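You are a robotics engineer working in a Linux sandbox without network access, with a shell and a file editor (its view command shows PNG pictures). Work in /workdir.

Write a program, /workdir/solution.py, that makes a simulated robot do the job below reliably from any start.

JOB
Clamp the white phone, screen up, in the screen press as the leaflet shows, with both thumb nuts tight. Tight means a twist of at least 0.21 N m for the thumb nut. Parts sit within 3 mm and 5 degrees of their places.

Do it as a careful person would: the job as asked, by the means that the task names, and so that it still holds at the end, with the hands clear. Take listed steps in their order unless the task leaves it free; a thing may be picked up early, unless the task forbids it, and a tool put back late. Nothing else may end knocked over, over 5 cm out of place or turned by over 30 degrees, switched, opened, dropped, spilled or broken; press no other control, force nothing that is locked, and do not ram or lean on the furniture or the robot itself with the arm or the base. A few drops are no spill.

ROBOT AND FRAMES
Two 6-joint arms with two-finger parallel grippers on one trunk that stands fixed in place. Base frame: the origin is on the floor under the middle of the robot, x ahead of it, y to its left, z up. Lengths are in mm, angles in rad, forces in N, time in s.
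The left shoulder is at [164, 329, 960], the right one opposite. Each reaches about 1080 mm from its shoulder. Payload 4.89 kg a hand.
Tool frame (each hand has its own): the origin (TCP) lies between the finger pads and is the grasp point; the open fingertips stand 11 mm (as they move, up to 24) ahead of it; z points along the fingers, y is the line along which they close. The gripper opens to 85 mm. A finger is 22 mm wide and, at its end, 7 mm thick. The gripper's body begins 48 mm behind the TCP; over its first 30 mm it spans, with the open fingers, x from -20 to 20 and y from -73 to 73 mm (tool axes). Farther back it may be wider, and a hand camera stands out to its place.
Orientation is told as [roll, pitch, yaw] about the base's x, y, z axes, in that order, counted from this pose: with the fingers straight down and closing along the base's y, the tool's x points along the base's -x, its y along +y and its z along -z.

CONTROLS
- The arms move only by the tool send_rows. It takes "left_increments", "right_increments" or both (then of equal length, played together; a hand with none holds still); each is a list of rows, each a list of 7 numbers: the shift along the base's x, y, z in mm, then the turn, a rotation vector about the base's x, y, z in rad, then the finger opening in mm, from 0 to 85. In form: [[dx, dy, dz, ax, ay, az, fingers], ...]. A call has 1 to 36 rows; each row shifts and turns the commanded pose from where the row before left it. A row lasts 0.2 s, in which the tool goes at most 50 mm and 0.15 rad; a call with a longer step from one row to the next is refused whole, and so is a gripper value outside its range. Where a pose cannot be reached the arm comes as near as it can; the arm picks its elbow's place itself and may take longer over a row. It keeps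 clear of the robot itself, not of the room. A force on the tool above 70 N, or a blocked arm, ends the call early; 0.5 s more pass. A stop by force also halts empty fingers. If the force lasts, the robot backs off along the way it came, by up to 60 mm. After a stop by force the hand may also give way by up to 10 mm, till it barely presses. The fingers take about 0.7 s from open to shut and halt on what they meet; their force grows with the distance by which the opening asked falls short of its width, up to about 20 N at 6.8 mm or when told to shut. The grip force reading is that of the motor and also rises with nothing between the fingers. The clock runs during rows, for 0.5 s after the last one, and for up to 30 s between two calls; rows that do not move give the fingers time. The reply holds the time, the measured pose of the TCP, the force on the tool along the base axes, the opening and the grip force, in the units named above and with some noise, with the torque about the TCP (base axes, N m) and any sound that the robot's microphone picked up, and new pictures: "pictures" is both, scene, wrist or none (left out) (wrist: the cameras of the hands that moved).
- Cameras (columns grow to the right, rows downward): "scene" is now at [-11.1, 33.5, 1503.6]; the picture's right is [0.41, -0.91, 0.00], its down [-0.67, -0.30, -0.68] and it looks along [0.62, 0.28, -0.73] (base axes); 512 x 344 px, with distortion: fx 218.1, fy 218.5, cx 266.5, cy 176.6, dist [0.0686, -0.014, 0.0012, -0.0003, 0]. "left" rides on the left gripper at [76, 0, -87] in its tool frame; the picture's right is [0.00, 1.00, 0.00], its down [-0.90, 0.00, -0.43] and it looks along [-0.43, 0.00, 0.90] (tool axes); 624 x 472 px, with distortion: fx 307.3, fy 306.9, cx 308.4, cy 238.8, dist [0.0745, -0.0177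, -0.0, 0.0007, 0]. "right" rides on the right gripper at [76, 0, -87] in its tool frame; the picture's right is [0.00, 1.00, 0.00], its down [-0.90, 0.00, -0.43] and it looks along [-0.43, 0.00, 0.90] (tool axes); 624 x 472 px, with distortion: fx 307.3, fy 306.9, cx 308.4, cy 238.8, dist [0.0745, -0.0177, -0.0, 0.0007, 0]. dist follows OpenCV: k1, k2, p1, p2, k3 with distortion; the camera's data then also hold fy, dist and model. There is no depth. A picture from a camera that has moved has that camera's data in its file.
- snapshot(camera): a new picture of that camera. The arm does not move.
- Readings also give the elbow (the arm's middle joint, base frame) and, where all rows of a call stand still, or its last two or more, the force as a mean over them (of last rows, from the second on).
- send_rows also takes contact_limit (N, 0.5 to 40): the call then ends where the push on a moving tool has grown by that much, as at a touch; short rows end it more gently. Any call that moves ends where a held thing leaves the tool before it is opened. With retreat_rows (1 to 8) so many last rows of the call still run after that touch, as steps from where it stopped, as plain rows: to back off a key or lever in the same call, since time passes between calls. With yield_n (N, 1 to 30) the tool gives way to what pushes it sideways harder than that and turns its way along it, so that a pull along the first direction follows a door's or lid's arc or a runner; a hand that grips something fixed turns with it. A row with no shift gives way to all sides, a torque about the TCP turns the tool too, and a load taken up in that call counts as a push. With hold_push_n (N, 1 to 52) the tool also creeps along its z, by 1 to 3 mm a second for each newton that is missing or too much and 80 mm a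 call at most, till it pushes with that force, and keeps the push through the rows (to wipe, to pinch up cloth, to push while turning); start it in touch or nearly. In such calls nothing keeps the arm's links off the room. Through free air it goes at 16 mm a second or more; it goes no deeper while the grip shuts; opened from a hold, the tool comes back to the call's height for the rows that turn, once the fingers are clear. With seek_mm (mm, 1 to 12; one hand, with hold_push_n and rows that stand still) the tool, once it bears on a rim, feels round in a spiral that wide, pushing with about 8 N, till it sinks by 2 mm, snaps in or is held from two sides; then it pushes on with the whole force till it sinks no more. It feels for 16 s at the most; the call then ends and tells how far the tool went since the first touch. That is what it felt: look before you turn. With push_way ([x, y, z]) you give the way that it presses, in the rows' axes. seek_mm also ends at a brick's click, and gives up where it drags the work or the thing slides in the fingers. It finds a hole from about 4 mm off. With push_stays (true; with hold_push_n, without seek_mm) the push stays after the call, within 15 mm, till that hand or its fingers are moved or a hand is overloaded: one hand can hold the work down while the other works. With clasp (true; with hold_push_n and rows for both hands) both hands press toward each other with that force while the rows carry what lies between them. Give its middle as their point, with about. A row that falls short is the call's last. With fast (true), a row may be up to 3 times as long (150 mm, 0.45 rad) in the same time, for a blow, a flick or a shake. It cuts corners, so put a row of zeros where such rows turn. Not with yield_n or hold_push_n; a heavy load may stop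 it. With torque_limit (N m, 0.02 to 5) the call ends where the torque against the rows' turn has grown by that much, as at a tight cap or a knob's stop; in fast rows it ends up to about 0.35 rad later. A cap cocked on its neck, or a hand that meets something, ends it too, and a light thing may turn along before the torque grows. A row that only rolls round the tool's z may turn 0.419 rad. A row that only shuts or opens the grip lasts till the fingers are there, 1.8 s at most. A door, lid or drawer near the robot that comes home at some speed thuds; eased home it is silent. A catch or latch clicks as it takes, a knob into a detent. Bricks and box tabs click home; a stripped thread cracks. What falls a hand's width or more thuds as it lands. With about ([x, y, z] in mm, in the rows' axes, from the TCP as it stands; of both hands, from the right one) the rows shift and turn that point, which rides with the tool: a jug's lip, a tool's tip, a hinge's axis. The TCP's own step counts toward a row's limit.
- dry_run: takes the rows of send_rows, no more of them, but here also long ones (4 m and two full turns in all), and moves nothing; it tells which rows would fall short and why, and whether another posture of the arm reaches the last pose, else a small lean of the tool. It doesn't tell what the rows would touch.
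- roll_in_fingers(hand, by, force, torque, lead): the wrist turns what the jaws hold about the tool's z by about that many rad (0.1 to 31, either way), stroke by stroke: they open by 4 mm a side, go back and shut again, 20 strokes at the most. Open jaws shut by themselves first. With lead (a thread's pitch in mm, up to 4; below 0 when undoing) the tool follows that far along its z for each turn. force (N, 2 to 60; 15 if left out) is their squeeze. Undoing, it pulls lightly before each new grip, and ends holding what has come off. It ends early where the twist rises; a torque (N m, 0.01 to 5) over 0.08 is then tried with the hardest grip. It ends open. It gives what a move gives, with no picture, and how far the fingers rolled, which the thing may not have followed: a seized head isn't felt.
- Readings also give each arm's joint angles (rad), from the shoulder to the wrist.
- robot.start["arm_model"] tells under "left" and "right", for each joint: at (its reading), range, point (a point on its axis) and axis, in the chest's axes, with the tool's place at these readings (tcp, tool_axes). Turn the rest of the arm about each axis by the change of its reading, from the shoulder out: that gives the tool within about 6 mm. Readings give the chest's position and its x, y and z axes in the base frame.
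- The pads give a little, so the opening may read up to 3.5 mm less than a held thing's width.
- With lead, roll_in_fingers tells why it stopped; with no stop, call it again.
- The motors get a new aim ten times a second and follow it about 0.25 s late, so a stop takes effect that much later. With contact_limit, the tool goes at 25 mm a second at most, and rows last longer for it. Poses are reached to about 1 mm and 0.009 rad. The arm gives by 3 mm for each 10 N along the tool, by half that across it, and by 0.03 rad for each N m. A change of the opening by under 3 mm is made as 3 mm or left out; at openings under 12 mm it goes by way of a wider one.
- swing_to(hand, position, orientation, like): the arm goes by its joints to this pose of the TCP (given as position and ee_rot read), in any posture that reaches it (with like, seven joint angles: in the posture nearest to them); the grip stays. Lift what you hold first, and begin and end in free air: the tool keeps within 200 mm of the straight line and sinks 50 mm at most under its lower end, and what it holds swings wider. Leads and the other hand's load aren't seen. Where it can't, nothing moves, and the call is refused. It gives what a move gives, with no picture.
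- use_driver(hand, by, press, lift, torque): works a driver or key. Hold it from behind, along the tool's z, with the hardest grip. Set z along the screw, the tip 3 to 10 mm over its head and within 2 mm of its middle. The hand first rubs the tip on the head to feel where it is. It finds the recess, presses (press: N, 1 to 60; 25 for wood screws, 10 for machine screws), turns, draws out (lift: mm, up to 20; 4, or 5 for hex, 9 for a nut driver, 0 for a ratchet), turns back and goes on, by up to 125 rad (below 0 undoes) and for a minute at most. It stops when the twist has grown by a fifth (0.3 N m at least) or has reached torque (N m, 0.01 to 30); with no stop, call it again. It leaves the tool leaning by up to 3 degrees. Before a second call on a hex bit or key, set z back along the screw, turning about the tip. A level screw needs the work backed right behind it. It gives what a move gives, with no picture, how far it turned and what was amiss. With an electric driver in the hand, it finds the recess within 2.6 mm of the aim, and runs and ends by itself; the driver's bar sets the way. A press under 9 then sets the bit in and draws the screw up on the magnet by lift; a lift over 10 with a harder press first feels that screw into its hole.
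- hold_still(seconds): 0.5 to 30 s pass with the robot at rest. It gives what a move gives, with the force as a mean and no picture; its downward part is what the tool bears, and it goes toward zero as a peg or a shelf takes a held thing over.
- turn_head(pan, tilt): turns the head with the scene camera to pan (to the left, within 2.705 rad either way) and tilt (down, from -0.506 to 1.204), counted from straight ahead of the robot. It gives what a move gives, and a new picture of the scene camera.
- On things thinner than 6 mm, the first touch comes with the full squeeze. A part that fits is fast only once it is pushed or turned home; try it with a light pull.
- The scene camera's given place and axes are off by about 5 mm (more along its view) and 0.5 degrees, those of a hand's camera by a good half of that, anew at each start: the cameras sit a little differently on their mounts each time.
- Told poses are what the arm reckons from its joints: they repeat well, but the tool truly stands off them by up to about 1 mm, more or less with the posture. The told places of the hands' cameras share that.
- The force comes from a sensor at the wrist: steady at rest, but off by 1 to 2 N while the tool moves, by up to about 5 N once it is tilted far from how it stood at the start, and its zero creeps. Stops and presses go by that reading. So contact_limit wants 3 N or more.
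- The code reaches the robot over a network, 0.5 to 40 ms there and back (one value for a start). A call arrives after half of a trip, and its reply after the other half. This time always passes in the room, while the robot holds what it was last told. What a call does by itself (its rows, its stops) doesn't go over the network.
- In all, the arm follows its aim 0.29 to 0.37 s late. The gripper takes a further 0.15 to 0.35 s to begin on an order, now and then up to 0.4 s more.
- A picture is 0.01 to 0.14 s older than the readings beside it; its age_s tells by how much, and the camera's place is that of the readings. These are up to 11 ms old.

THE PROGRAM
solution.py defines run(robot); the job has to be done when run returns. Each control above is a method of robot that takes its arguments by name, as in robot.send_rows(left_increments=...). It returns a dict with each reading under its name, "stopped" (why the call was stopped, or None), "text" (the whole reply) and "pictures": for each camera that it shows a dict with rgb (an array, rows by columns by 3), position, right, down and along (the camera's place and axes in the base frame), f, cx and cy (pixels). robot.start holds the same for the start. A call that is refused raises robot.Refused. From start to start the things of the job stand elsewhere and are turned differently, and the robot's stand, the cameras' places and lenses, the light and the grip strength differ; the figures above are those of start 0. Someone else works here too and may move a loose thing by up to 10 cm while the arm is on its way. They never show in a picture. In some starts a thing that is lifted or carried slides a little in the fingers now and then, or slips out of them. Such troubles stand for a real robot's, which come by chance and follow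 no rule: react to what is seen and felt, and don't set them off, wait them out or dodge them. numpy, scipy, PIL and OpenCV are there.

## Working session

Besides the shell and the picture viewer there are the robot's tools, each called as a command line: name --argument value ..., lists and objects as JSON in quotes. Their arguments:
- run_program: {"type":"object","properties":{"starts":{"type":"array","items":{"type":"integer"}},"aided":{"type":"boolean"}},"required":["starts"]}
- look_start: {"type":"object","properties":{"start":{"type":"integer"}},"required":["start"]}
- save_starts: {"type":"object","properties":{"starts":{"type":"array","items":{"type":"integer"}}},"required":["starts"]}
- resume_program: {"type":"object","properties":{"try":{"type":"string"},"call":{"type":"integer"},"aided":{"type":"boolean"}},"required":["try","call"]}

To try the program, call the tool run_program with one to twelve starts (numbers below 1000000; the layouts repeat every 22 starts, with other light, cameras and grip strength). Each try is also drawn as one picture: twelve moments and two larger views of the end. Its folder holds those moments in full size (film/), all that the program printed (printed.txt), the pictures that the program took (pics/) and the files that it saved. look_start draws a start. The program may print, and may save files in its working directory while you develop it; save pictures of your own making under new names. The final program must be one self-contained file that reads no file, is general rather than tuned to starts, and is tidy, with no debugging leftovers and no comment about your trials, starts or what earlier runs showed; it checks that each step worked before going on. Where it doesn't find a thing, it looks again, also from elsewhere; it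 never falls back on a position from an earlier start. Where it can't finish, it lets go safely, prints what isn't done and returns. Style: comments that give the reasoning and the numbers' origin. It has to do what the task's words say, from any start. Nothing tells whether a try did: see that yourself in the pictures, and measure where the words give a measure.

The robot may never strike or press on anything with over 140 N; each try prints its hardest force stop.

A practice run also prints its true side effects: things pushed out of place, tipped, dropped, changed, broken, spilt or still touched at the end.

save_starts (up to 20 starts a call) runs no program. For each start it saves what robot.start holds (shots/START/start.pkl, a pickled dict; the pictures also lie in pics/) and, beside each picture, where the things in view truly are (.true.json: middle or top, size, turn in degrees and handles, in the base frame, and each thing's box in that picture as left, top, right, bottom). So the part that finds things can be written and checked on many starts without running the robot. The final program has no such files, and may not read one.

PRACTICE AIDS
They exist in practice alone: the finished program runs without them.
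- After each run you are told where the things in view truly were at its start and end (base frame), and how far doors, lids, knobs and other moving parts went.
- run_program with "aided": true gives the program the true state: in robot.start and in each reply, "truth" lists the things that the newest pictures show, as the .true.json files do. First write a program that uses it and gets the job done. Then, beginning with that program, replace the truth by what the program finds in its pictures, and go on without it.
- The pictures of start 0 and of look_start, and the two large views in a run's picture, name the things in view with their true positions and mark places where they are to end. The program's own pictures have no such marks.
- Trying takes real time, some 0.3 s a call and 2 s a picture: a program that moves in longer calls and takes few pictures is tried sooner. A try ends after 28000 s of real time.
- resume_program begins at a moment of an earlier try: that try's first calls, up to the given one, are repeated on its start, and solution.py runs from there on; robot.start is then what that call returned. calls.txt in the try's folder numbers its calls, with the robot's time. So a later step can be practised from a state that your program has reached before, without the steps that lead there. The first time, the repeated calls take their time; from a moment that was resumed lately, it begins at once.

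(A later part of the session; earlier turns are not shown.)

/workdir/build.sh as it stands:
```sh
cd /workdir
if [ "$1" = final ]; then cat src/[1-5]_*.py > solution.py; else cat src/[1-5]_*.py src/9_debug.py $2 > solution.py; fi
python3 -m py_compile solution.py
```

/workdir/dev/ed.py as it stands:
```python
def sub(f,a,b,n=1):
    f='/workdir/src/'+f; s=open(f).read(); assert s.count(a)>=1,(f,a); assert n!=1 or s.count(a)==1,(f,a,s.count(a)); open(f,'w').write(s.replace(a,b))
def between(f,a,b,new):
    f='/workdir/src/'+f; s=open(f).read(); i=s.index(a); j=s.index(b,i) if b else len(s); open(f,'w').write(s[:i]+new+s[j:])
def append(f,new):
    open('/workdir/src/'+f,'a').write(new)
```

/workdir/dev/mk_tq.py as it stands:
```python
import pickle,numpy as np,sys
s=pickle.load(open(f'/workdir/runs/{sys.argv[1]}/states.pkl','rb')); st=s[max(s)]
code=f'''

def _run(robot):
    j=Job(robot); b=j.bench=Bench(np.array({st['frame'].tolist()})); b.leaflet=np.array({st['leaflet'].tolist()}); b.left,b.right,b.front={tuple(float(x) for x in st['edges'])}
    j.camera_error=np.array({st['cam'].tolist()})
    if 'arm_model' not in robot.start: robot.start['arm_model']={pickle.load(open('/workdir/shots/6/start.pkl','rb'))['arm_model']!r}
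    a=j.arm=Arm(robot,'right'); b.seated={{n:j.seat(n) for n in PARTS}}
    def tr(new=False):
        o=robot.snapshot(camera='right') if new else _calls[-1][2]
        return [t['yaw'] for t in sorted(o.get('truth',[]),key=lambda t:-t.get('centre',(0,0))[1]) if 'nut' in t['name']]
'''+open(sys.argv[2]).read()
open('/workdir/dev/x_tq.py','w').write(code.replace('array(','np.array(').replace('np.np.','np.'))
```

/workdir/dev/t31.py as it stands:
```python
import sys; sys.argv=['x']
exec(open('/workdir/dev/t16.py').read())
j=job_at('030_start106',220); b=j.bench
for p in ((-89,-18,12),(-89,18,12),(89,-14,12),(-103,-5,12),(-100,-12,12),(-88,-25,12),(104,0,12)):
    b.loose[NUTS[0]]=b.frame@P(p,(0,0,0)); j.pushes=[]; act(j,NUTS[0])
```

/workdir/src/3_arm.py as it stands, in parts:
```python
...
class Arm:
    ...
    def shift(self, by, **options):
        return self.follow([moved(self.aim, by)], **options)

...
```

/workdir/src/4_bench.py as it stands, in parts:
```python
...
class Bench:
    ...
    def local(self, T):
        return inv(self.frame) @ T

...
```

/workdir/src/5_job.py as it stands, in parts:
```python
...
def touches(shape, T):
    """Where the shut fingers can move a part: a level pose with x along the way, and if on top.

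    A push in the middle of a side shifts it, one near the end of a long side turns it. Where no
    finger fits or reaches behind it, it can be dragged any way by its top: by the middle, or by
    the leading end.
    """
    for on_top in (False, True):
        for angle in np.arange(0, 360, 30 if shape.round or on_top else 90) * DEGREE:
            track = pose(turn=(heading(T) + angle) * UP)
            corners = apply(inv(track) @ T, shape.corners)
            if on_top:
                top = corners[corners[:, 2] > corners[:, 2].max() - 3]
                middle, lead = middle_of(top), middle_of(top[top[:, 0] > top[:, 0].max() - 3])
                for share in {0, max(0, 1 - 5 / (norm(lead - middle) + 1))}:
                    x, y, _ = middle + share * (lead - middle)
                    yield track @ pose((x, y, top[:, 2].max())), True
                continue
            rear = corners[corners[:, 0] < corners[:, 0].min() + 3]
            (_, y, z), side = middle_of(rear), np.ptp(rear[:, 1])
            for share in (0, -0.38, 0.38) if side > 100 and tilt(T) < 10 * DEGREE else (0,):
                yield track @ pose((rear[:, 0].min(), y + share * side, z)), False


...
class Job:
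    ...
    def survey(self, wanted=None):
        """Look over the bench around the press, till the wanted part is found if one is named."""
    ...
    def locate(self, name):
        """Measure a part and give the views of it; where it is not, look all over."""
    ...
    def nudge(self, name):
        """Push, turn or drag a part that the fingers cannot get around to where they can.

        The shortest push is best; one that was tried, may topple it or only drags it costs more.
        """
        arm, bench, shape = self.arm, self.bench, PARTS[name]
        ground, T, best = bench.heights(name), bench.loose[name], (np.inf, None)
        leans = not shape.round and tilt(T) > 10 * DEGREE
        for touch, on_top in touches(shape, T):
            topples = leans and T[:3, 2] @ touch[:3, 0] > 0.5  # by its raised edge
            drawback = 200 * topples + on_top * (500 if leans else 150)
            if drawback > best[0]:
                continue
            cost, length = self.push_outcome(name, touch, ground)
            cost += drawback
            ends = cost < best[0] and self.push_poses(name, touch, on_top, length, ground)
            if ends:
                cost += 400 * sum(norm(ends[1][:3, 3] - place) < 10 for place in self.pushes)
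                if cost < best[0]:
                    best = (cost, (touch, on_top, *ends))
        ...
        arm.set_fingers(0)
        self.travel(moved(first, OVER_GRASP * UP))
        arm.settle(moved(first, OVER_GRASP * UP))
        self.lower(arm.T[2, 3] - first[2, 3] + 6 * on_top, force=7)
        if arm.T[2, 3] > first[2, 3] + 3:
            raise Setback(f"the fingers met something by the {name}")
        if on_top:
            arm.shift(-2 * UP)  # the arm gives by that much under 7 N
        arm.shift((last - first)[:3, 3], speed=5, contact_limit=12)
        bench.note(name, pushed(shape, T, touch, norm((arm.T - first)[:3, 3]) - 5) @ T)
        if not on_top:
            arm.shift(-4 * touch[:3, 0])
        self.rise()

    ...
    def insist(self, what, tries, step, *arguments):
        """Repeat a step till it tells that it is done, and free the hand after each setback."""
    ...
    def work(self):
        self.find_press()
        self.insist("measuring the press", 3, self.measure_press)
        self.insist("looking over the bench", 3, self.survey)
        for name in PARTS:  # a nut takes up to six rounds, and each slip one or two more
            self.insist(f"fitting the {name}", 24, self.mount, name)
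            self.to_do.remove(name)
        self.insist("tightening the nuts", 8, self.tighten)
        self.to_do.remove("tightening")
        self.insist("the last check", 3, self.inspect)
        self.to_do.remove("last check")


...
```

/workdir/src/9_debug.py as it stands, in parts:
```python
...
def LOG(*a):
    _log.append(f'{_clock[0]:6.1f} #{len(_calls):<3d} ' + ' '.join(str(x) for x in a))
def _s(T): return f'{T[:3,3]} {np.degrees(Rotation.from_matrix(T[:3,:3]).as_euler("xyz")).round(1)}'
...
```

```bash
cd /workdir; sed -n '/locate bridge bar/,$p' runs/036_start60/log.txt | grep -vE "measure_held|contact_limit" | cut -c1-330; grep -h "^ .* Q" runs/038_start106/log.txt | cut -c1-300
```

```text
 262.8 #133 locate bridge bar [ 641.07 -429.61  741.09] [  0.9   0.1 -74.3] local [ 165.33 -226.79    0.14] [ 0.9  0.1 15.7]
 276.3 #141     send_rows {} ['stopped in row 5 (right hand): the held thing left the tool; the commanded pose is now the measured one'] [641.0, -430.0, 798.9]  F [-0.1, -0.4, -0.4] T [0.05, 0.01, -0.01] 0.0
 276.3 #141 !! follow stopped in row 5 (right hand): the held thing left the tool; the commanded pose is now the measured one
 279.0 #143 recover () done 
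 300.6 #151 triangulate bridge bar guess [ 164.88 -226.32    0.14] -> [ 164.75 -226.46   -0.07] [ 0.3  0.  16. ]
 300.6 #151 locate bridge bar [ 641.4  -429.03  740.88] [  0.3   0.  -74.1] local [ 164.75 -226.46   -0.07] [ 0.3  0.  16. ]
 319.8 #159 pick bridge bar exact=True askew=False cost 0.0 w 23.8 stance [ -0.   0. -60.] grasp [ 0.07  0.05 25.36] [-0.1  0.2 -0.1] open 24.0 slack 344 side 47
 333.5 #167 set_in ('bridge bar',) done 
 333.5 #167 mount ('bridge bar',) done False
 340.3 #170 locate bridge bar [ 868.59 -263.87  794.36] [  0.9  -0.9 -89.9] local [-0.61  0.59 53.41] [ 0.9 -0.9  0.1]
 340.3 #170 mount ('bridge bar',) done True
 343.9 #172 locate first thumb nut [ 792.9  -362.15  742.45] [  0.5  -0.  -90. ] local [ 97.74 -75.01   1.5 ] [ 0.5 -0.   0. ]
 355.4 #181 pick first thumb nut exact=True askew=False cost 0.0 w 29.1 stance [0. 0. 6.] grasp [-0.09  0.08 26.8 ] [   0.2   -0.2 -180. ] open 28.8 slack 192 side 97
 372.9 #182 !! follow stopped in row 24 (right hand): the held thing left the tool; the commanded pose is now the measured one
 375.6 #184 recover () done 
 397.7 #192 triangulate first thumb nut guess [-95.11 -96.3    0.06] -> [-95.29 -95.9   -0.22] [ -1.   -0.9 158.6]
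 397.7 #192 locate first thumb nut [ 772.18 -169.11  740.75] [-1.  -0.9 68.6] local [-95.29 -95.9   -0.22] [ -1.   -0.9 158.6]
 414.5 #201 pick first thumb nut exact=True askew=False cost 0.0 w 29.1 stance [ 0.  0. -1.] grasp [ 0.45  0.13 27.11] [  0.3  -0.2 179.9] open 28.8 slack 173 side 264
 436.9 #213 set_in ('first thumb nut',) done 
 436.9 #213 mount ('first thumb nut',) done False
 443.7 #216 locate first thumb nut [ 868.02 -174.56  810.73] [  0.1   0.  -90. ] local [-89.92  -0.06  69.76] [0.1 0.  0. ]
 522.6 #223     roll_in_fingers {'lead': 1.25, 'by': 31.0} ['fingers rolled: 19.548', 'strokes: 7'] [868.2, -175.0, 833.4] [0.01, -0.009, -2.543] F [0.0, -0.6, -0.3] T [0.08, 0.0, 0.0] 44.0
 524.0 #224 run_down ('first thumb nut',) done 
 524.0 #224 mount ('first thumb nut',) done False
 534.2 #228 locate first thumb nut [ 868.04 -174.67  806.81] [  0.   0. -90.] local [-89.81  -0.03  65.84] [0. 0. 0.]
 590.0 #234     roll_in_fingers {'lead': 1.25, 'by': 12.786423898886103} ['fingers rolled: 12.793', 'strokes: 5'] [868.1, -175.2, 832.6] [-0.011, -0.005, -2.063] F [-0.5, -0.9, 0.1] T [0.13, -0.08, 0.0] 43.2
 591.5 #235 run_down ('first thumb nut',) done 
 591.5 #235 mount ('first thumb nut',) done False
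 600.2 #238 locate first thumb nut [ 868.01 -174.55  804.2 ] [  0.1   0.  -90. ] local [-89.93  -0.06  63.23] [0.1 0.  0. ]
 600.2 #238 mount ('first thumb nut',) done True
 603.7 #240 locate second thumb nut [ 699.01 -234.24  742.4 ] [  0.5   0.1 -90. ] local [ -30.09 -169.02    1.44] [0.6 0.1 0. ]
 615.2 #249 pick second thumb nut exact=True askew=False cost 0.0 w 29.1 stance [ 0. -0. -5.] grasp [ 0.27 -0.06 27.65] [ -0.1  -0.1 180. ] open 28.8 slack 263 side 207
 641.9 #260 set_in ('second thumb nut',) done 
 641.9 #260 mount ('second thumb nut',) done False
 648.8 #263 locate second thumb nut [ 867.9  -354.62  811.1 ] [  0.   0. -90.] local [90.14 -0.02 70.15] [0. 0. 0.]
 732.0 #274     roll_in_fingers {'lead': 1.25, 'by': 31.0} ['fingers rolled: 19.722', 'strokes: 7'] [868.1, -355.4, 834.7] [-0.008, -0.016, -2.704] F [0.0, -1.0, 0.0] T [0.15, 0.01, 0.0] 44.0
 733.4 #275 run_down ('second thumb nut',) done 
 733.4 #275 mount ('second thumb nut',) done False
 744.4 #279 locate second thumb nut [ 867.88 -354.56  806.97] [  0.   0. -90.] local [90.08 -0.04 66.02] [0. 0. 0.]
 828.3 #287     roll_in_fingers {'lead': 1.25, 'by': 13.6672910583933} ['fingers rolled: 13.648', 'strokes: 8', 'stopped: it turns too hard, or the strokes slip, at about 0.41 N m'] [867.4, -355.3, 831.5] [0.002, -0.009, 0.175] F [-0.7, -0.6, 0.1] T [0.09, -0.1, -0.02] 43.2
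 829.7 #288 run_down ('second thumb nut',) done 
 829.7 #288 mount ('second thumb nut',) done False
 834.6 #291 locate second thumb nut [ 867.88 -354.63  804.96] [  0.   0. -90.] local [90.16 -0.04 64.01] [0. 0. 0.]
 834.6 #291 mount ('second thumb nut',) done True
 860.1 #298     roll_in_fingers {'lead': 1.25, 'by': 2.6, 'torque': 0.26} ['fingers rolled: 0.279', 'strokes: 2', 'stopped: the twist at the wrist rose to the torque asked for'] [868.3, -354.4, 831.7] [0.0, 0.0, 0.957] F [-0.6, -1.0, 0.2] T [0.14, -0.07, -0.01] 43.2
 878.9 #305     roll_in_fingers {'lead': 1.25, 'by': 2.6, 'torque': 0.26} ['fingers rolled: 2.601', 'strokes: 2'] [868.1, -175.7, 831.4] [0.003, 0.0, -1.304] F [-0.9, -0.8, 0.4] T [0.1, -0.1, -0.01] 42.4
 880.3 #306 tighten () done False
 907.5 #313     roll_in_fingers {'lead': 1.25, 'by': 2.6, 'torque': 0.26} ['fingers rolled: 0.349', 'strokes: 2', 'stopped: the twist at the wrist rose to the torque asked for'] [868.4, -354.4, 831.1] [-0.003, 0.0, 0.92] F [-0.5, -0.8, 0.6] T [0.1, -0.06, 0.0] 43.2
 926.3 #320     roll_in_fingers {'lead': 1.25, 'by': 2.6, 'torque': 0.26} ['fingers rolled: 2.601', 'strokes: 2'] [868.3, -176.2, 830.8] [-0.002, -0.001, -1.3] F [-0.7, -0.7, 0.2] T [0.09, -0.09, -0.01] 44.0
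 927.7 #321 tighten () done False
 956.0 #329     roll_in_fingers {'lead': 1.25, 'by': 2.6, 'torque': 0.26} ['fingers rolled: 0.349', 'strokes: 2', 'stopped: the twist at the wrist rose to the torque asked for'] [868.1, -354.8, 830.7] [0.002, 0.002, 0.894] F [-0.6, -1.4, 0.3] T [0.2, -0.09, -0.01] 43.2
 975.5 #337     roll_in_fingers {'lead': 1.25, 'by': 2.6, 'torque': 0.26} ['fingers rolled: 2.601', 'strokes: 2'] [868.5, -176.2, 830.8] [0.002, -0.002, -1.297] F [-0.2, -0.7, 0.6] T [0.1, -0.02, -0.01] 41.2
 976.9 #338 tighten () done False
1005.2 #346     roll_in_fingers {'lead': 1.25, 'by': 2.6, 'torque': 0.26} ['fingers rolled: 0.349', 'strokes: 2', 'stopped: the twist at the wrist rose to the torque asked for'] [868.5, -354.9, 831.6] [0.003, 0.003, 0.88] F [-0.8, -1.1, 0.3] T [0.16, -0.11, -0.01] 43.2
1025.0 #354     roll_in_fingers {'lead': 1.25, 'by': 2.6, 'torque': 0.26} ['fingers rolled: 2.601', 'strokes: 2'] [868.1, -175.7, 831.0] [-0.002, -0.002, -1.299] F [-0.7, -0.8, 0.2] T [0.12, -0.1, -0.01] 43.2
1026.4 #355 tighten () done False
1053.4 #362     roll_in_fingers {'lead': 1.25, 'by': 2.6, 'torque': 0.26} ['fingers rolled: 0.349', 'strokes: 2', 'stopped: the twist at the wrist rose to the torque asked for'] [868.6, -354.6, 830.7] [0.0, 0.004, 0.887] F [-0.5, -1.5, 0.5] T [0.21, -0.06, 0.0] 43.2
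1081.3 #369     roll_in_fingers {'lead': 1.25, 'by': 2.6, 'torque': 0.26} ['fingers rolled: 1.868', 'strokes: 3', 'stopped: the twist at the wrist rose to the torque asked for'] [868.2, -175.2, 831.5] [0.002, 0.002, -0.101] F [-0.8, -1.0, 0.3] T [0.14, -0.1, 0.0] 43.2
1172.9 #452 draw_up Q second 1.00 steps 76 [] -> [] grip 24.9: 3 21 18 14 12 8 5 3 0 -8 -7 20 36 50 42 38 34 34 31 31 31 27 24 22 17 15 13 11 8 6 4 -1 -1 -6 3 5 7 1 5 11 15 15 15 16 15 20 17 18 18 17 19 19 19 18 20 19 20 18 19 18 18 21 20 19 21 21 22 22 23 24 24 26 24 25 27 25
1270.0 #535 draw_up Q first  1.00 steps 76 [] -> [] grip 25.3: 1 19 14 14 12 13 11 8 5 2 0 -7 -9 6 16 21 19 20 39 40 40 33 32 28 26 23 24 18 16 16 9 9 10 10 6 2 0 -3 -8 4 22 45 40 38 37 32 34 27 26 19 21 20 19 12 14 9 8 3 2 -11 -10 -9 17 33 41 45 33 33 33 31 28 27 23 20 18 13
1318.0 #573 draw_up Q second 1.00 steps 32 [] -> [] grip 25.2: -3 5 1 -1 -6 -6 9 18 27 29 31 30 31 32 30 30 32 33 37 30 35 35 37 38 36 39 39 38 40 42 41 41
1408.3 #654 draw_up Q first  1.00 steps 76 [] -> [] grip 25.8: 2 35 33 28 27 23 22 20 15 9 11 8 5 3 -7 -6 -7 15 34 45 45 36 37 34 29 30 24 24 17 20 13 13 6 6 5 2 0 -5 -6 -4 24 42 43 38 32 27 29 30 28 23 21 19 16 16 13 11 6 3 -4 -2 -8 -10 16 27 43 39 36 34 32 31 30 27 25 21 20 16
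1433.3 #670 draw_up Q second 1.00 steps 10 [] -> [] grip 25.9: -4 6 1 0 -2 -7 7 19 34 39
1451.5 #683 draw_up Q first  1.00 steps 5 [] -> [] grip 25.5: 4 34 30 31 24
1451.5 #683 tighten () done True
1457.9 #686 inspect () done True
1460.6 #688 recover () done 
1464.6 #689 withdraw () done 
1464.6 #689 real 1802 cpu 41
 881.5 #315 draw_up Q second 1.00 steps 13 [93.0, 94.0] -> [93.0, 76.0] grip 32.9: -14 8 27 25 38 32 27 42 41 34 56 44 54
 899.8 #328 draw_up Q first  1.00 steps 7 [93.0, 76.0] -> [91.0, 76.0] grip 32.8: -9 7 26 42 59 51 46
 925.3 #348 draw_up Q second 1.00 steps 15 [91.0, 76.0] -> [91.0, 74.0] grip 32.4: 5 27 22 13 12 7 6 1 -8 -8 20 39 54 61 51
 947.6 #365 draw_up Q first  1.00 steps 8 [91.0, 74.0] -> [90.0, 74.0] grip 32.8: -6 -11 -2 22 43 52 52 49
 973.9 #385 draw_up Q second 1.00 steps 15 [90.0, 74.0] -> [90.0, 73.0] grip 33.1: 2 27 20 15 16 14 9 8 -1 -4 -9 12 36 44 55
 994.7 #399 draw_up Q first  1.00 steps 7 [90.0, 73.0] -> [89.0, 73.0] grip 32.5: -10 -5 -8 12 33 46 59
```

```bash
cd /workdir; cat > /tmp/e.py <<'E'
exec(open('/workdir/dev/ed.py').read())
f='5_job.py'
sub(f,'''        self.insist("tightening the nuts", 8, self.tighten)
''','''        # If the bar lies askew, one nut has up to 2 mm, or four strokes, farther to go.
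        self.insist("tightening the nuts", 12, self.tighten)
''')
E
python3 /tmp/e.py
cat > dev/e3.py <<'E'
    b.seated={}; b.find_edges=lambda:None
    j.survey()
    for name in ('green pad','phone'):
        j.insist(name,8,j.mount,name)
    # drags of the heavier parts
    global touches
    _t=touches
    for name in ('pressure plate','bridge bar'):
        touches=lambda s,T:[x for x in _t(s,T) if x[1]]
        j.locate(name); j.nudge(name); LOG('Q predicted',_s(b.local(b.loose[name]))); j.locate(name)
E
python3 dev/mk_tq.py 038_start108 dev/e3.py; sh build.sh dev dev/x_tq.py
```

```text
(no output)
```

resume_program --try "038_start108" --call 29 --aided true

```text
start 108: the program ran to its end; ended at 431 s after 135 calls; force stops 0; side effects: none; picture: runs/040_start108/film.png
truly, at the start (base frame, mm): green pad middle [961.0, -18.0, 744.0], turned -89.0 degrees; white phone middle [824.0, -29.0, 745.0], turned -73.0 degrees; red pad middle [893.0, -388.0, 744.0], turned 161.0 degrees; pressure plate middle [741.0, -269.0, 748.0], turned -73.0 degrees; bridge bar middle [651.0, -264.0, 745.0], turned -97.0 degrees; thumb nut middle [940.0, -239.0, 747.0], turned 40.0 degrees; thumb nut middle [727.0, -129.0, 747.0], turned -38.0 degrees; cleaning tray middle [800.0, 185.0, 754.0], turned -90.0 degrees
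truly, at the end (base frame, mm): green pad middle [868.0, -215.0, 756.0], turned -90.0 degrees; white phone middle [869.0, -214.0, 765.0], turned -90.0 degrees; red pad middle [893.0, -388.0, 744.0], turned 161.0 degrees; pressure plate middle [746.0, -283.0, 748.0], turned -73.0 degrees; bridge bar middle [653.0, -255.0, 745.0], turned -97.0 degrees; thumb nut middle [940.0, -239.0, 747.0], turned 40.0 degrees; thumb nut middle [727.0, -129.0, 747.0], turned -38.0 degrees; microfibre cloth middle [823.0, 495.0, 742.0], its own corners [[644.0, 627.0, 741.0], [687.0, 318.0, 741.0], [1002.0, 366.0, 741.0], [957.0, 667.0, 741.0]], 99% lying open; swab tube middle [718.0, 730.0, 779.0], turned -90.0 degrees
```

```bash
cd /workdir; grep -vE "measure_held" runs/040_start108/log.txt | cut -c1-220; cat runs/040_start108/printed.txt
```

```text
 106.6 #4   survey () edges -2000.0 368.0 -270.0 red pad [ 893. -388.  740.]; pressure  [ 741. -268.  740.]; bridge ba [ 651. -263.  740.]; first thu [ 727. -129.  740.]; green pad [995.  37. 740.]; phone [823. -29. 740.
 111.8 #6   locate green pad [994.6   37.23 739.88] [ -0.3   0.1 -89.5] local [-252.    126.8    -0.57] [-0.3  0.1  0.5]
 111.8 #6   push_poses touch [-251.71   97.1     3.8 ] [-0.  -0.  90.5] top=False 20 mm [-251.52   76.48   27.18] [ -0.  -40.   90.6]
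 111.8 #6   push_poses touch [-202.96   97.57    3.81] [-0.  -0.  90.5] top=False 20 mm [-202.76   75.65   28.04] [ -0.  -30.   90.6]
 111.8 #6   push_poses touch [-186.09  127.45    3.57] [  -0.     0.  -179.5] top=False 20 mm [-171.04  121.82   28.05] [ -0.  -30.   90.6]
 111.8 #6   push_poses touch [-251.99  126.84    7.69] [ 0.  -0.   0.5] top=True 30 mm [-251.93  119.39   33.37] [ -0.  -40.   90.6]
 111.8 #6   push_poses touch [-193.2   102.32    7.7 ] [  0.   -0.  -59.5] top=True 60 mm [-192.3   100.79   34.3 ] [ -0.  -20.  120.6]
 130.4 #10      send_rows {'contact_limit': 7} ['stopped in row 14 (right.. as asked'] [968.3, -21.9, 774.2]  F [0.4, 0.2, 0.6] T [-0.02, -0.05, -0.01] 0.0
 134.8 #12      send_rows {'contact_limit': 12} [] [917.2, -51.9, 771.3]  F [0.7, -0.1, -0.4] T [0.03, 0.05, 0.03] 0.0
 136.3 #13  nudge ('green pad',) done 
 136.3 #13  mount ('green pad',) done False
 157.1 #21  triangulate green pad guess [-249.63  123.54   -0.29] -> [-250.03  123.5    -0.48] [-0.8  0.   0.2]
 157.1 #21  locate green pad [991.3   35.27 739.96] [ -0.8   0.  -89.8] local [-250.03  123.5    -0.48] [-0.8  0.   0.2]
 157.1 #21  push_poses touch [-249.92   93.81    4.11] [-0.  -0.  90.2] top=False 20 mm [-249.84   71.9    28.04] [ -0.  -30.   90.2]
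 157.1 #21  push_poses touch [-201.17   93.99    4.13] [-0.  -0.  90.2] top=False 20 mm [-201.09   70.34   28.1 ] [ -0.  -20.   90.2]
 157.1 #21  push_poses touch [-184.12  123.8     3.68] [  -0.     0.  -179.8] top=False 20 mm [-169.11  118.08   28.05] [ -0.  -30.   90.2]
 157.1 #21  push_poses touch [-201.38  153.49    3.34] [  0.    0.  -89.8] top=False 40 mm [-197.8   157.73   28.56] [ 12.9 -39.3  81.9]
 179.1 #26      send_rows {'contact_limit': 7} [] [1025.2, -17.4, 768.9]  F [0.1, -1.0, -0.4] T [0.1, -0.03, 0.12] 0.0
 182.0 #27      send_rows {'contact_limit': 12} [] [980.9, -17.3, 769.8]  F [2.7, -0.1, 1.5] T [0.16, -0.07, 0.07] 0.0
 184.6 #29  nudge ('green pad',) done 
 184.6 #29  mount ('green pad',) done False
 205.9 #37  triangulate green pad guess [-256.05  101.12   -0.3 ] -> [-256.18  100.88   -0.2 ] [  1.    0.  164.3]
 205.9 #37  locate green pad [968.68  41.43 740.25] [ 1.   0.  74.2] local [-256.18  100.88   -0.2 ] [  1.    0.  164.3]
 221.7 #42      send_rows {'contact_limit': 8} [] [967.7, 35.8, 763.2]  F [1.3, -0.7, -0.9] T [0.13, 0.07, 0.15] 71.1
 225.7 #45  pick green pad exact=False askew=False cost 8.8 w 59.4 stance [  23.   40. -124.] grasp [-5.98 -0.1  23.31] [  -0.3   45.1 -180. ] open 56.8 slack 8 side 256
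 225.7 #45  most_level [ 0.   0.  -0.4] [0. 0. 0.]
 234.2 #47      send_rows {'contact_limit': 8} ['stopped in row 13 (right.. as asked'] [720.3, -16.3, 763.7]  F [1.2, -0.2, -0.2] T [0.19, 0.02, 0.15] 56.8
 236.9 #49  put_aside () done 
 236.9 #49  mount ('green pad',) done False
 246.2 #52  locate green pad [721.62 -10.14 739.78] [ 0.4 -0.1 74.3] local [-204.48 -146.16   -0.66] [  0.4  -0.1 164.4]
 256.9 #58      send_rows {'contact_limit': 8} [] [721.4, -10.0, 760.8]  F [0.0, 0.2, 0.2] T [-0.03, -0.04, 0.01] 71.1
 260.9 #61  pick green pad exact=True askew=False cost 0.0 w 59.4 stance [-0.  0. 53.] grasp [ 0.34 -0.08 21.38] [ 0.2 -0.2  0.2] open 56.8 slack 146 side 359
 270.2 #66      send_rows {'contact_limit': 7} [] [867.9, -214.5, 805.6]  F [-0.2, 0.2, 0.0] T [-0.01, -0.05, 0.01] 56.8
 271.8 #68      send_rows {'contact_limit': 7} [] [868.2, -214.4, 797.4]  F [0.3, 0.4, -0.3] T [-0.06, 0.02, 0.02] 56.8
 274.5 #69      send_rows {'contact_limit': 12} [] [868.3, -214.6, 774.2]  F [-0.4, -0.2, 3.1] T [0.19, 0.08, 0.03] 56.8
 277.2 #71  set_in ('green pad',) done 
 277.2 #71  mount ('green pad',) done False
 284.0 #74  locate green pad [ 868.18 -214.43  751.47] [-0.3  0.  89.7] local [-0.27  0.51 11.09] [ -0.3   0.  179.7]
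 284.0 #74  mount ('green pad',) done True
 288.2 #76  locate phone [823.82 -28.89 740.28] [  1.1   0.5 -72.8] local [-185.78  -43.95   -0.15] [ 1.1  0.5 17.2]
 302.8 #84      send_rows {'contact_limit': 8} [] [822.8, -28.7, 760.8]  F [0.1, 0.0, 0.3] T [-0.02, 0.02, 0.0] 71.1
 306.6 #87  pick phone exact=True askew=False cost 0.0 w 59.4 stance [ 0.  0. 89.] grasp [-0.69 -0.08 20.31] [  -0.2   -0.1 -179.9] open 59.1 slack 67 side 345
 315.4 #91      send_rows {'contact_limit': 7} [] [868.3, -213.7, 803.1]  F [0.2, 0.1, -1.2] T [-0.02, 0.03, 0.01] 59.1
 317.0 #93      send_rows {'contact_limit': 7} [] [868.6, -213.5, 795.4]  F [0.3, -0.5, -1.3] T [0.02, 0.02, 0.01] 59.1
 319.1 #94      send_rows {'contact_limit': 12} [] [868.4, -213.9, 780.8]  F [-0.8, -0.3, 3.2] T [0.0, -0.01, 0.02] 59.1
 322.7 #96  set_in ('phone',) done 
 322.7 #96  mount ('phone',) done False
 329.6 #99  locate phone [ 868.18 -214.02  760.29] [  1.2   0.4 -90.1] local [-0.68  0.51 19.91] [ 1.2  0.4 -0. ]
 329.6 #99  mount ('phone',) done True
 333.3 #101 locate pressure plate [ 741.35 -269.03  738.93] [ -1.   -0.5 -73.7] local [  54.4  -126.29   -1.43] [-1.  -0.5 16.3]
 333.3 #101 push_poses touch [  54.19 -126.06   14.88] [-0.  -0.  16.3] top=True 20 mm [  54.18 -126.07   39.18] [   0.     0.  -163.7]
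 348.0 #107     send_rows {'contact_limit': 7} ['stopped in row 13 (right.. as asked'] [742.0, -268.8, 780.1]  F [0.0, 0.4, 1.0] T [-0.07, -0.01, 0.01] 0.0
 350.8 #109     send_rows {'contact_limit': 12} [] [747.5, -287.5, 779.7]  F [-0.7, 3.2, 4.9] T [-0.07, -0.02, -0.02] 0.0
 352.3 #110 nudge ('pressure plate',) done 
 352.3 #110 Q predicted [  68.8  -122.08   -1.43] [-1.  -0.5 16.3]
 377.1 #118 triangulate pressure plate guess [  68.63 -121.34   -0.47] -> [  68.39 -121.5    -0.39] [   1.6    0.1 -163.4]
 377.1 #118 locate pressure plate [ 746.13 -283.02  739.97] [  1.6   0.1 106.6] local [  68.39 -121.5    -0.39] [   1.6    0.1 -163.4]
 390.1 #120 locate bridge bar [ 651.16 -263.25  740.3 ] [-0.3  0.1 83. ] local [  48.67 -216.49   -0.08] [ -0.3   0.1 173. ]
 390.1 #120 push_poses touch [  48.65 -216.54   10.03] [ -0.   0. 173.] top=True 20 mm [  48.64 -216.54   34.33] [ 0. -0. -7.]
 402.3 #124     send_rows {'contact_limit': 7} ['stopped in row 14 (right.. as asked'] [651.4, -263.1, 773.9]  F [0.0, 0.0, 0.9] T [0.01, -0.04, -0.01] 0.0
 404.8 #126     send_rows {'contact_limit': 12} ['stopped in row 5 (right .. as asked'] [652.7, -251.3, 773.8]  F [-0.5, 0.8, 1.2] T [-0.05, -0.03, -0.03] 0.0
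 406.3 #127 nudge ('bridge bar',) done 
 406.3 #127 Q predicted [  41.73 -215.64   -0.08] [ -0.3   0.1 173. ]
 431.3 #135 triangulate bridge bar guess [  39.96 -214.51   -0.02] -> [  40.14 -214.23    0.2 ] [ 1.9  0.2 -7. ]
 431.3 #135 locate bridge bar [ 653.42 -254.72  740.57] [  1.9   0.2 -97. ] local [  40.14 -214.23    0.2 ] [ 1.9  0.2 -7. ]
 431.3 #135 real 401 cpu 54
```

```bash
cd /workdir; cat > /tmp/e.py <<'E'
exec(open('/workdir/dev/ed.py').read())
f='5_job.py'
sub(f,'''                for share in {0, max(0, 1 - 5 / (norm(lead - middle) + 1))}:
''','''                inset = shape.width / 5  # the fingertip slips a little, and must not slip off
                for share in {0, 1 - inset / max(norm(lead - middle), inset)}:
''')
sub(f,'''        arm.shift((last - first)[:3, 3], speed=5, contact_limit=12)
''','''        arm.shift((last - first)[:3, 3], speed=5, contact_limit=12 + 7 * on_top)  # its friction
''')
E
python3 /tmp/e.py; sed -i "/# drags of the heavier/,\$d; s/('green pad','phone')/('green pad',)/" dev/e3.py; python3 dev/mk_tq.py 038_start108 dev/e3.py; sh build.sh dev dev/x_tq.py; export OMP_NUM_THREADS=1; python3 dev/t31.py | grep -v "   t [0-9]"; (nohup python3 dev/t38.py > dev/t38_new.out 2>&1 &)
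```

```text
first thumb nut at [-89. -18.  12.] [-0.  0. -0.]
  pushed to [-128.67  -41.27   12.  ] [-0.   0.  -2.5] tool [-130.28  -75.14   72.46] [ 37.01 -33.82   7.24]
first thumb nut at [-89.  18.  12.] [-0.  0. -0.]
   there is no room to take or to push the first thumb nut
first thumb nut at [ 89. -14.  12.] [-0.  0. -0.]
  pushed to [ 89. -60.  12.] [ 0. -0.  0.] tool [ 89.01 -99.42  71.25] [ -30.     -0.01 -180.  ]
first thumb nut at [-103.   -5.   12.] [-0.  0. -0.]
   there is no room to take or to push the first thumb nut
first thumb nut at [-100.  -12.   12.] [-0.  0. -0.]
   there is no room to take or to push the first thumb nut
first thumb nut at [-88. -25.  12.] [-0.  0. -0.]
  pushed to [-124.    -25.     12.01] [ 0. -0.  0.] tool [-127.99  -43.92   74.3 ] [ -20.     -0.01 -180.  ]
first thumb nut at [104.  -0.  12.] [-0.  0. -0.]
  grasp 0.0 True False 29.1 [ 0.    0.   26.99] [0. 0. 0.] tool [104.     0.    38.99] [-0.  0. -0.]
  laid [144.   -2.   -3.1] [  0.   0. 180.] stance [ -0.  -0. -85.]
```

resume_program --try "038_start108" --call 29 --aided true

```text
start 108: the program ran to its end; ended at 292 s after 76 calls; force stops 0; side effects: none; picture: runs/041_start108/film.png
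truly, at the start (base frame, mm): green pad middle [961.0, -18.0, 744.0], turned -89.0 degrees; white phone middle [824.0, -29.0, 745.0], turned -73.0 degrees; red pad middle [893.0, -388.0, 744.0], turned 161.0 degrees; pressure plate middle [741.0, -269.0, 748.0], turned -73.0 degrees; bridge bar middle [651.0, -264.0, 745.0], turned -97.0 degrees; thumb nut middle [940.0, -239.0, 747.0], turned 40.0 degrees; thumb nut middle [727.0, -129.0, 747.0], turned -38.0 degrees; cleaning tray middle [800.0, 185.0, 754.0], turned -90.0 degrees
truly, at the end (base frame, mm): green pad middle [868.0, -215.0, 756.0], turned -90.0 degrees; white phone middle [824.0, -29.0, 745.0], turned -73.0 degrees; red pad middle [893.0, -388.0, 744.0], turned 161.0 degrees; pressure plate middle [741.0, -269.0, 748.0], turned -73.0 degrees; bridge bar middle [651.0, -264.0, 745.0], turned -97.0 degrees; thumb nut middle [940.0, -239.0, 747.0], turned 40.0 degrees; thumb nut middle [727.0, -129.0, 747.0], turned -38.0 degrees; leaflet middle [1122.0, -257.0, 873.0], turned -87.0 degrees; microfibre cloth middle [823.0, 495.0, 742.0], its own corners [[644.0, 627.0, 741.0], [687.0, 318.0, 741.0], [1002.0, 366.0, 741.0], [957.0, 667.0, 741.0]], 99% lying open; swab tube middle [718.0, 730.0, 779.0], turned -90.0 degrees; cleaning tray middle [800.0, 185.0, 754.0], turned -90.0 degrees
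```

```bash
cd /workdir; grep -vE "measure_held" runs/041_start108/log.txt | cut -c1-200 | head -32; grep -v OK1 dev/t38_new.out | cut -c1-200; wc -l dev/t38_new.out
```

```text
 106.8 #4   survey () edges -2000.0 368.0 -270.0 red pad [ 893. -388.  740.]; pressure  [ 741. -268.  740.]; bridge ba [ 651. -263.  740.]; first thu [ 727. -129.  740.]; green pad [995.  37. 740.]; p
 112.1 #6   locate green pad [994.47  37.26 739.84] [ -0.6   0.  -89.5] local [-252.03  126.67   -0.6 ] [-0.6  0.   0.5]
 112.1 #6   push_poses touch [-251.75   96.98    3.91] [-0.  -0.  90.5] top=False 20 mm [-251.56   76.36   27.18] [ -0.  -40.   90.6]
 112.1 #6   push_poses touch [-203.     97.43    3.92] [-0.  -0.  90.5] top=False 20 mm [-202.8    75.52   28.04] [ -0.  -30.   90.5]
 112.1 #6   push_poses touch [-186.12  127.33    3.56] [  -0.     0.  -179.5] top=False 20 mm [-171.08  121.7    28.05] [ -0.  -30.   90.5]
 112.1 #6   push_poses touch [-252.02  126.76    7.77] [ 0.  -0.   0.5] top=True 30 mm [-251.96  119.3    33.46] [ -0.  -40.   90.6]
 112.1 #6   push_poses touch [-199.65  104.9     7.79] [  0.   -0.  -59.5] top=True 50 mm [-198.76  103.37   34.38] [ -0.  -20.  120.5]
 131.5 #10      send_rows {'contact_limit': 7} ['stopped in row 14 (right.. as asked'] [970.9, -16.0, 774.4]  F [0.3, 0.2, 0.8] T [-0.02, 0.02, 0.01] 0.0
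 135.5 #12      send_rows {'contact_limit': 19} [] [928.4, -41.5, 771.9]  F [0.9, 0.0, -0.6] T [0.0, 0.11, 0.04] 0.0
 137.0 #13  nudge ('green pad',) done 
 137.0 #13  mount ('green pad',) done False
 158.3 #21  triangulate green pad guess [-246.87  119.1    -0.28] -> [-246.94  119.23   -0.56] [-0.7  0.1 -0.1]
 158.3 #21  locate green pad [987.03  32.18 739.88] [ -0.7   0.1 -90.1] local [-246.94  119.23   -0.56] [-0.7  0.1 -0.1]
 158.3 #21  push_poses touch [-246.96   89.53    3.97] [-0.  -0.  89.9] top=False 20 mm [-246.99   67.62   28.04] [ -0.  -30.   89.9]
 158.3 #21  push_poses touch [-198.21   89.48    3.98] [-0.  -0.  89.9] top=False 20 mm [-198.24   65.83   28.1 ] [ -0.  -20.   89.9]
 158.3 #21  push_poses touch [-181.02  119.2     3.54] [ -0.    0.  179.9] top=False 20 mm [-166.04  113.42   28.05] [ -0.  -30.   89.9]
 158.3 #21  push_poses touch [-198.15  148.97    3.33] [  0.    0.  -90.1] top=False 40 mm [-194.54  153.19   28.56] [ 12.9 -39.3  81.7]
 180.6 #24      send_rows {'contact_limit': 7} [] [1020.9, -20.4, 770.0]  F [0.1, -1.1, -0.9] T [0.14, -0.03, 0.13] 0.0
 183.5 #25      send_rows {'contact_limit': 12} [] [975.8, -20.1, 769.9]  F [1.2, -1.0, -0.2] T [0.14, -0.01, 0.1] 0.0
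 186.1 #27  nudge ('green pad',) done 
 186.1 #27  mount ('green pad',) done False
 206.9 #35  triangulate green pad guess [-252.83   96.46   -0.25] -> [-253.02   96.3    -0.25] [  0.8   0.1 163.8]
 206.9 #35  locate green pad [964.1   38.27 740.19] [ 0.8  0.  73.8] local [-253.02   96.3    -0.25] [  0.8   0.1 163.8]
 228.3 #42      send_rows {'contact_limit': 8} [] [963.1, 33.8, 763.4]  F [1.1, -0.4, -0.7] T [0.09, 0.1, 0.13] 72.0
 232.1 #45  pick green pad exact=False askew=False cost 8.0 w 59.4 stance [21. 35. 56.] grasp [-4.06 -0.01 23.59] [ -0.  -40.3   0.1] open 56.8 slack 9 side 267
 232.1 #45  most_level [ 0.   0.  -0.4] [0. 0. 0.]
 240.8 #47      send_rows {'contact_limit': 8} [] [720.3, -14.1, 763.8]  F [0.0, -0.4, 4.2] T [0.01, 0.16, 0.08] 56.8
 244.0 #49  put_aside () done 
 244.0 #49  mount ('green pad',) done False
 252.1 #52  locate green pad [721.59  -8.86 739.93] [ 0.4 -0.1 73.8] local [-205.76 -146.19   -0.52] [  0.4  -0.1 163.9]
 263.1 #58      send_rows {'contact_limit': 8} [] [721.8, -8.6, 760.8]  F [0.3, -0.3, 0.3] T [0.05, 0.02, 0.01] 71.1
 266.9 #61  pick green pad exact=True askew=False cost 0.0 w 59.4 stance [ 0.  0. 52.] grasp [ 0.41  0.   20.96] [-0.  -0.1  0.1] open 56.8 slack 145 side 361
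13 L6 first r1080 (-288,153,0) [there is no room to take or to push the first thumb nut] FAIL 30s
36 L13 first r1003 (126,191,0) drag17@0(140,191,0) drag17@0(154,191,0) OK2 17s
62 L20 green r1086 (-238,183,1) drag17@-59(-229,174,-3) drag85@-93(-233,101,-3) OK2 25s
65 L20 green r1044 (-277,116,1) drag185@1(-120,118,1) drag26@-59(-107,104,-4) OK2 18s
69 L20 green r1061 (-239,155,1) drag46@-89(-238,116,1) push40@-89(-244,89,-14) OK2 16s
83 L21 green r958 (-110,96,29) push40@-151(-145,77,29) push20@-61(-136,67,37) OK2 7s
91 dev/t38_new.out
```

```bash
cd /workdir; cat > /tmp/e.py <<'E'
exec(open('/workdir/dev/ed.py').read())
f='5_job.py'
sub(f,'''                inset = shape.width / 5  # the fingertip slips a little, and must not slip off
''','''                inset = shape.width / 6  # the fingertip slips a little, and should stay on it
''')
sub(f,'''        The shortest push is best; one that was tried, may topple it or only drags it costs more.
''','''        The shortest push is best; one that was tried, may topple it or only drags it costs more.
        A drag by the end costs most, since the finger soon slips off there.
''')
sub(f,'''            drawback = 200 * topples + on_top * (500 if leans else 150)
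''','''            drawback = 200 * topples + on_top * (500 if leans else 150 + 2 * norm((touch - T)[:2, 3]))
''')
sub(f,'''            drawback = 200 * topples + on_top * (500 if leans else 150 + 2 * norm((touch - T)[:2, 3]))
''','''            off_middle = norm((touch - T)[:2, 3])
            drawback = 200 * topples + on_top * (500 if leans else 150 + 2 * off_middle)
''')
E
python3 /tmp/e.py; sh build.sh dev dev/x_tq.py; export OMP_NUM_THREADS=1; python3 dev/t31.py | grep -v "   t [0-9]"; (nohup python3 dev/t38.py > dev/t38_new.out 2>&1 &)
```

```text
first thumb nut at [-89. -18.  12.] [-0.  0. -0.]
  pushed to [-112.32  -57.64   12.  ] [ 0.  -0.   2.6] tool [-126.92  -85.51   75.75] [ 20.28  -9.38 -33.45]
first thumb nut at [-89.  18.  12.] [-0.  0. -0.]
   there is no room to take or to push the first thumb nut
first thumb nut at [ 89. -14.  12.] [-0.  0. -0.]
  pushed to [ 89. -60.  12.] [ 0. -0.  0.] tool [  89.01 -100.39   71.25] [ -30.     -0.01 -180.  ]
first thumb nut at [-103.   -5.   12.] [-0.  0. -0.]
   there is no room to take or to push the first thumb nut
first thumb nut at [-100.  -12.   12.] [-0.  0. -0.]
  pushed to [-100.  -58.   12.] [ 0. -0.  0.] tool [-99.99 -98.39  71.25] [ -30.     -0.01 -180.  ]
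first thumb nut at [-88. -25.  12.] [-0.  0. -0.]
  pushed to [-88. -61.  12.] [ 0.   -0.    0.01] tool [-87.99 -83.92  74.3 ] [ -20.     -0.01 -180.  ]
first thumb nut at [104.  -0.  12.] [-0.  0. -0.]
  grasp 0.0 True False 29.1 [ 0.    0.   26.99] [0. 0. 0.] tool [104.     0.    38.99] [-0.  0. -0.]
  laid [144.   -2.   -3.1] [  0.   0. 180.] stance [ -0.  -0. -85.]
```

resume_program --try "038_start108" --call 29 --aided true

```text
start 108: the program ran to its end; ended at 294 s after 77 calls; force stops 0; side effects: none; picture: runs/042_start108/film.png
truly, at the start (base frame, mm): green pad middle [961.0, -18.0, 744.0], turned -89.0 degrees; white phone middle [824.0, -29.0, 745.0], turned -73.0 degrees; red pad middle [893.0, -388.0, 744.0], turned 161.0 degrees; pressure plate middle [741.0, -269.0, 748.0], turned -73.0 degrees; bridge bar middle [651.0, -264.0, 745.0], turned -97.0 degrees; thumb nut middle [940.0, -239.0, 747.0], turned 40.0 degrees; thumb nut middle [727.0, -129.0, 747.0], turned -38.0 degrees; cleaning tray middle [800.0, 185.0, 754.0], turned -90.0 degrees
truly, at the end (base frame, mm): green pad middle [868.0, -215.0, 756.0], turned -90.0 degrees; white phone middle [824.0, -29.0, 745.0], turned -73.0 degrees; red pad middle [893.0, -388.0, 744.0], turned 161.0 degrees; pressure plate middle [741.0, -269.0, 748.0], turned -73.0 degrees; bridge bar middle [651.0, -264.0, 745.0], turned -97.0 degrees; thumb nut middle [940.0, -239.0, 747.0], turned 40.0 degrees; thumb nut middle [727.0, -129.0, 747.0], turned -38.0 degrees; leaflet middle [1122.0, -257.0, 873.0], turned -87.0 degrees; microfibre cloth middle [823.0, 495.0, 742.0], its own corners [[644.0, 627.0, 741.0], [687.0, 318.0, 741.0], [1002.0, 366.0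, 741.0], [957.0, 667.0, 741.0]], 99% lying open; swab tube middle [718.0, 730.0, 779.0], turned -90.0 degrees; cleaning tray middle [800.0, 185.0, 754.0], turned -90.0 degrees
```

```bash
cd /workdir; grep -vE "measure_held|push_poses" runs/042_start108/log.txt | cut -c1-200 | head -22; sleep 100; grep -v OK1 dev/t38_new.out | cut -c1-200; wc -l dev/t38_new.out
```

```text
 106.8 #4   survey () edges -2000.0 368.0 -270.0 red pad [ 893. -388.  740.]; pressure  [ 741. -268.  740.]; bridge ba [ 651. -263.  740.]; first thu [ 727. -129.  740.]; green pad [995.  37. 740.]; p
 112.1 #6   locate green pad [994.48  37.14 739.86] [ -0.7   0.1 -89.5] local [-251.91  126.68   -0.59] [-0.7  0.1  0.6]
 131.5 #10      send_rows {'contact_limit': 7} ['stopped in row 14 (right.. as asked'] [970.0, -17.3, 774.3]  F [0.4, 0.3, 0.7] T [-0.05, 0.01, 0.01] 0.0
 135.5 #12      send_rows {'contact_limit': 19} [] [926.8, -42.3, 771.5]  F [0.6, -0.2, -0.7] T [0.03, 0.05, 0.01] 0.0
 137.0 #13  nudge ('green pad',) done 
 137.0 #13  mount ('green pad',) done False
 158.3 #21  triangulate green pad guess [-245.81  117.58   -0.27] -> [-246.01  117.33   -0.34] [-0.9  0.1 -0.1]
 158.3 #21  locate green pad [985.13  31.25 740.11] [ -0.9   0.1 -90.1] local [-246.01  117.33   -0.34] [-0.9  0.1 -0.1]
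 180.8 #25      send_rows {'contact_limit': 7} [] [1019.0, -21.7, 769.4]  F [0.5, -1.0, -0.7] T [0.12, 0.03, 0.12] 0.0
 183.7 #26      send_rows {'contact_limit': 12} [] [974.0, -21.4, 770.1]  F [2.1, -1.0, 0.0] T [0.13, 0.01, 0.1] 0.0
 186.2 #28  nudge ('green pad',) done 
 186.2 #28  mount ('green pad',) done False
 207.0 #36  triangulate green pad guess [-251.79   95.19   -0.29] -> [-252.18   94.93   -0.02] [  0.9   0.1 163.5]
 207.0 #36  locate green pad [962.73  37.43 740.43] [ 1.   0.1 73.5] local [-252.18   94.93   -0.02] [  0.9   0.1 163.5]
 229.2 #43      send_rows {'contact_limit': 8} [] [962.0, 33.2, 763.1]  F [1.2, -0.4, -1.1] T [0.11, 0.08, 0.12] 72.0
 233.3 #46  pick green pad exact=False askew=False cost 8.0 w 59.4 stance [21. 34. 56.] grasp [-4.34  0.02 23.74] [ -0.1 -39.8   0.3] open 56.8 slack 10 side 268
 233.3 #46  most_level [ 0.   0.  -0.4] [0. 0. 0.]
 242.0 #48      send_rows {'contact_limit': 8} [] [720.6, -14.8, 763.8]  F [-0.1, 0.0, 5.2] T [-0.02, 0.23, 0.06] 56.8
 245.2 #50  put_aside () done 
 245.2 #50  mount ('green pad',) done False
 253.4 #53  locate green pad [721.84 -10.37 739.97] [ 0.4 -0.1 73.3] local [-204.25 -145.93   -0.47] [  0.4  -0.1 163.3]
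 265.4 #60      send_rows {'contact_limit': 8} [] [721.2, -9.9, 760.9]  F [-0.1, 0.1, 0.1] T [-0.03, -0.05, 0.01] 71.1
13 L6 first r1080 (-288,153,0) [there is no room to take or to push the first thumb nut] FAIL 30s
36 L13 first r1003 (126,191,0) drag17@0(140,191,0) drag17@0(154,191,0) OK2 12s
62 L20 green r1086 (-238,183,1) drag17@-59(-229,174,-3) drag85@-93(-232,101,-3) OK2 26s
65 L20 green r1044 (-277,116,1) drag185@1(-120,118,1) drag36@-119(-135,92,1) OK2 17s
69 L20 green r1061 (-239,155,1) drag46@-89(-238,116,1) push40@-89(-244,89,-14) OK2 16s
83 L21 green r958 (-110,96,29) push40@-151(-145,77,29) push20@-61(-136,67,37) OK2 7s
87 L21 green r967 (-133,98,29) push40@-61(-126,72,14) push20@14(-106,77,14) drag17@44(-96,87,14) push40@14(-58,97,14) push20@-76(-57,83,7) push60@7(2,90,7) OK6 28s
88 L21 green r967 (-132,98,29) push40@-61(-125,72,14) drag17@44(-115,82,14) push50@14(-66,94,14) push40@14(-28,104,14) drag36@-16(1,96,14) OK5 28s
91 dev/t38_new.out
```

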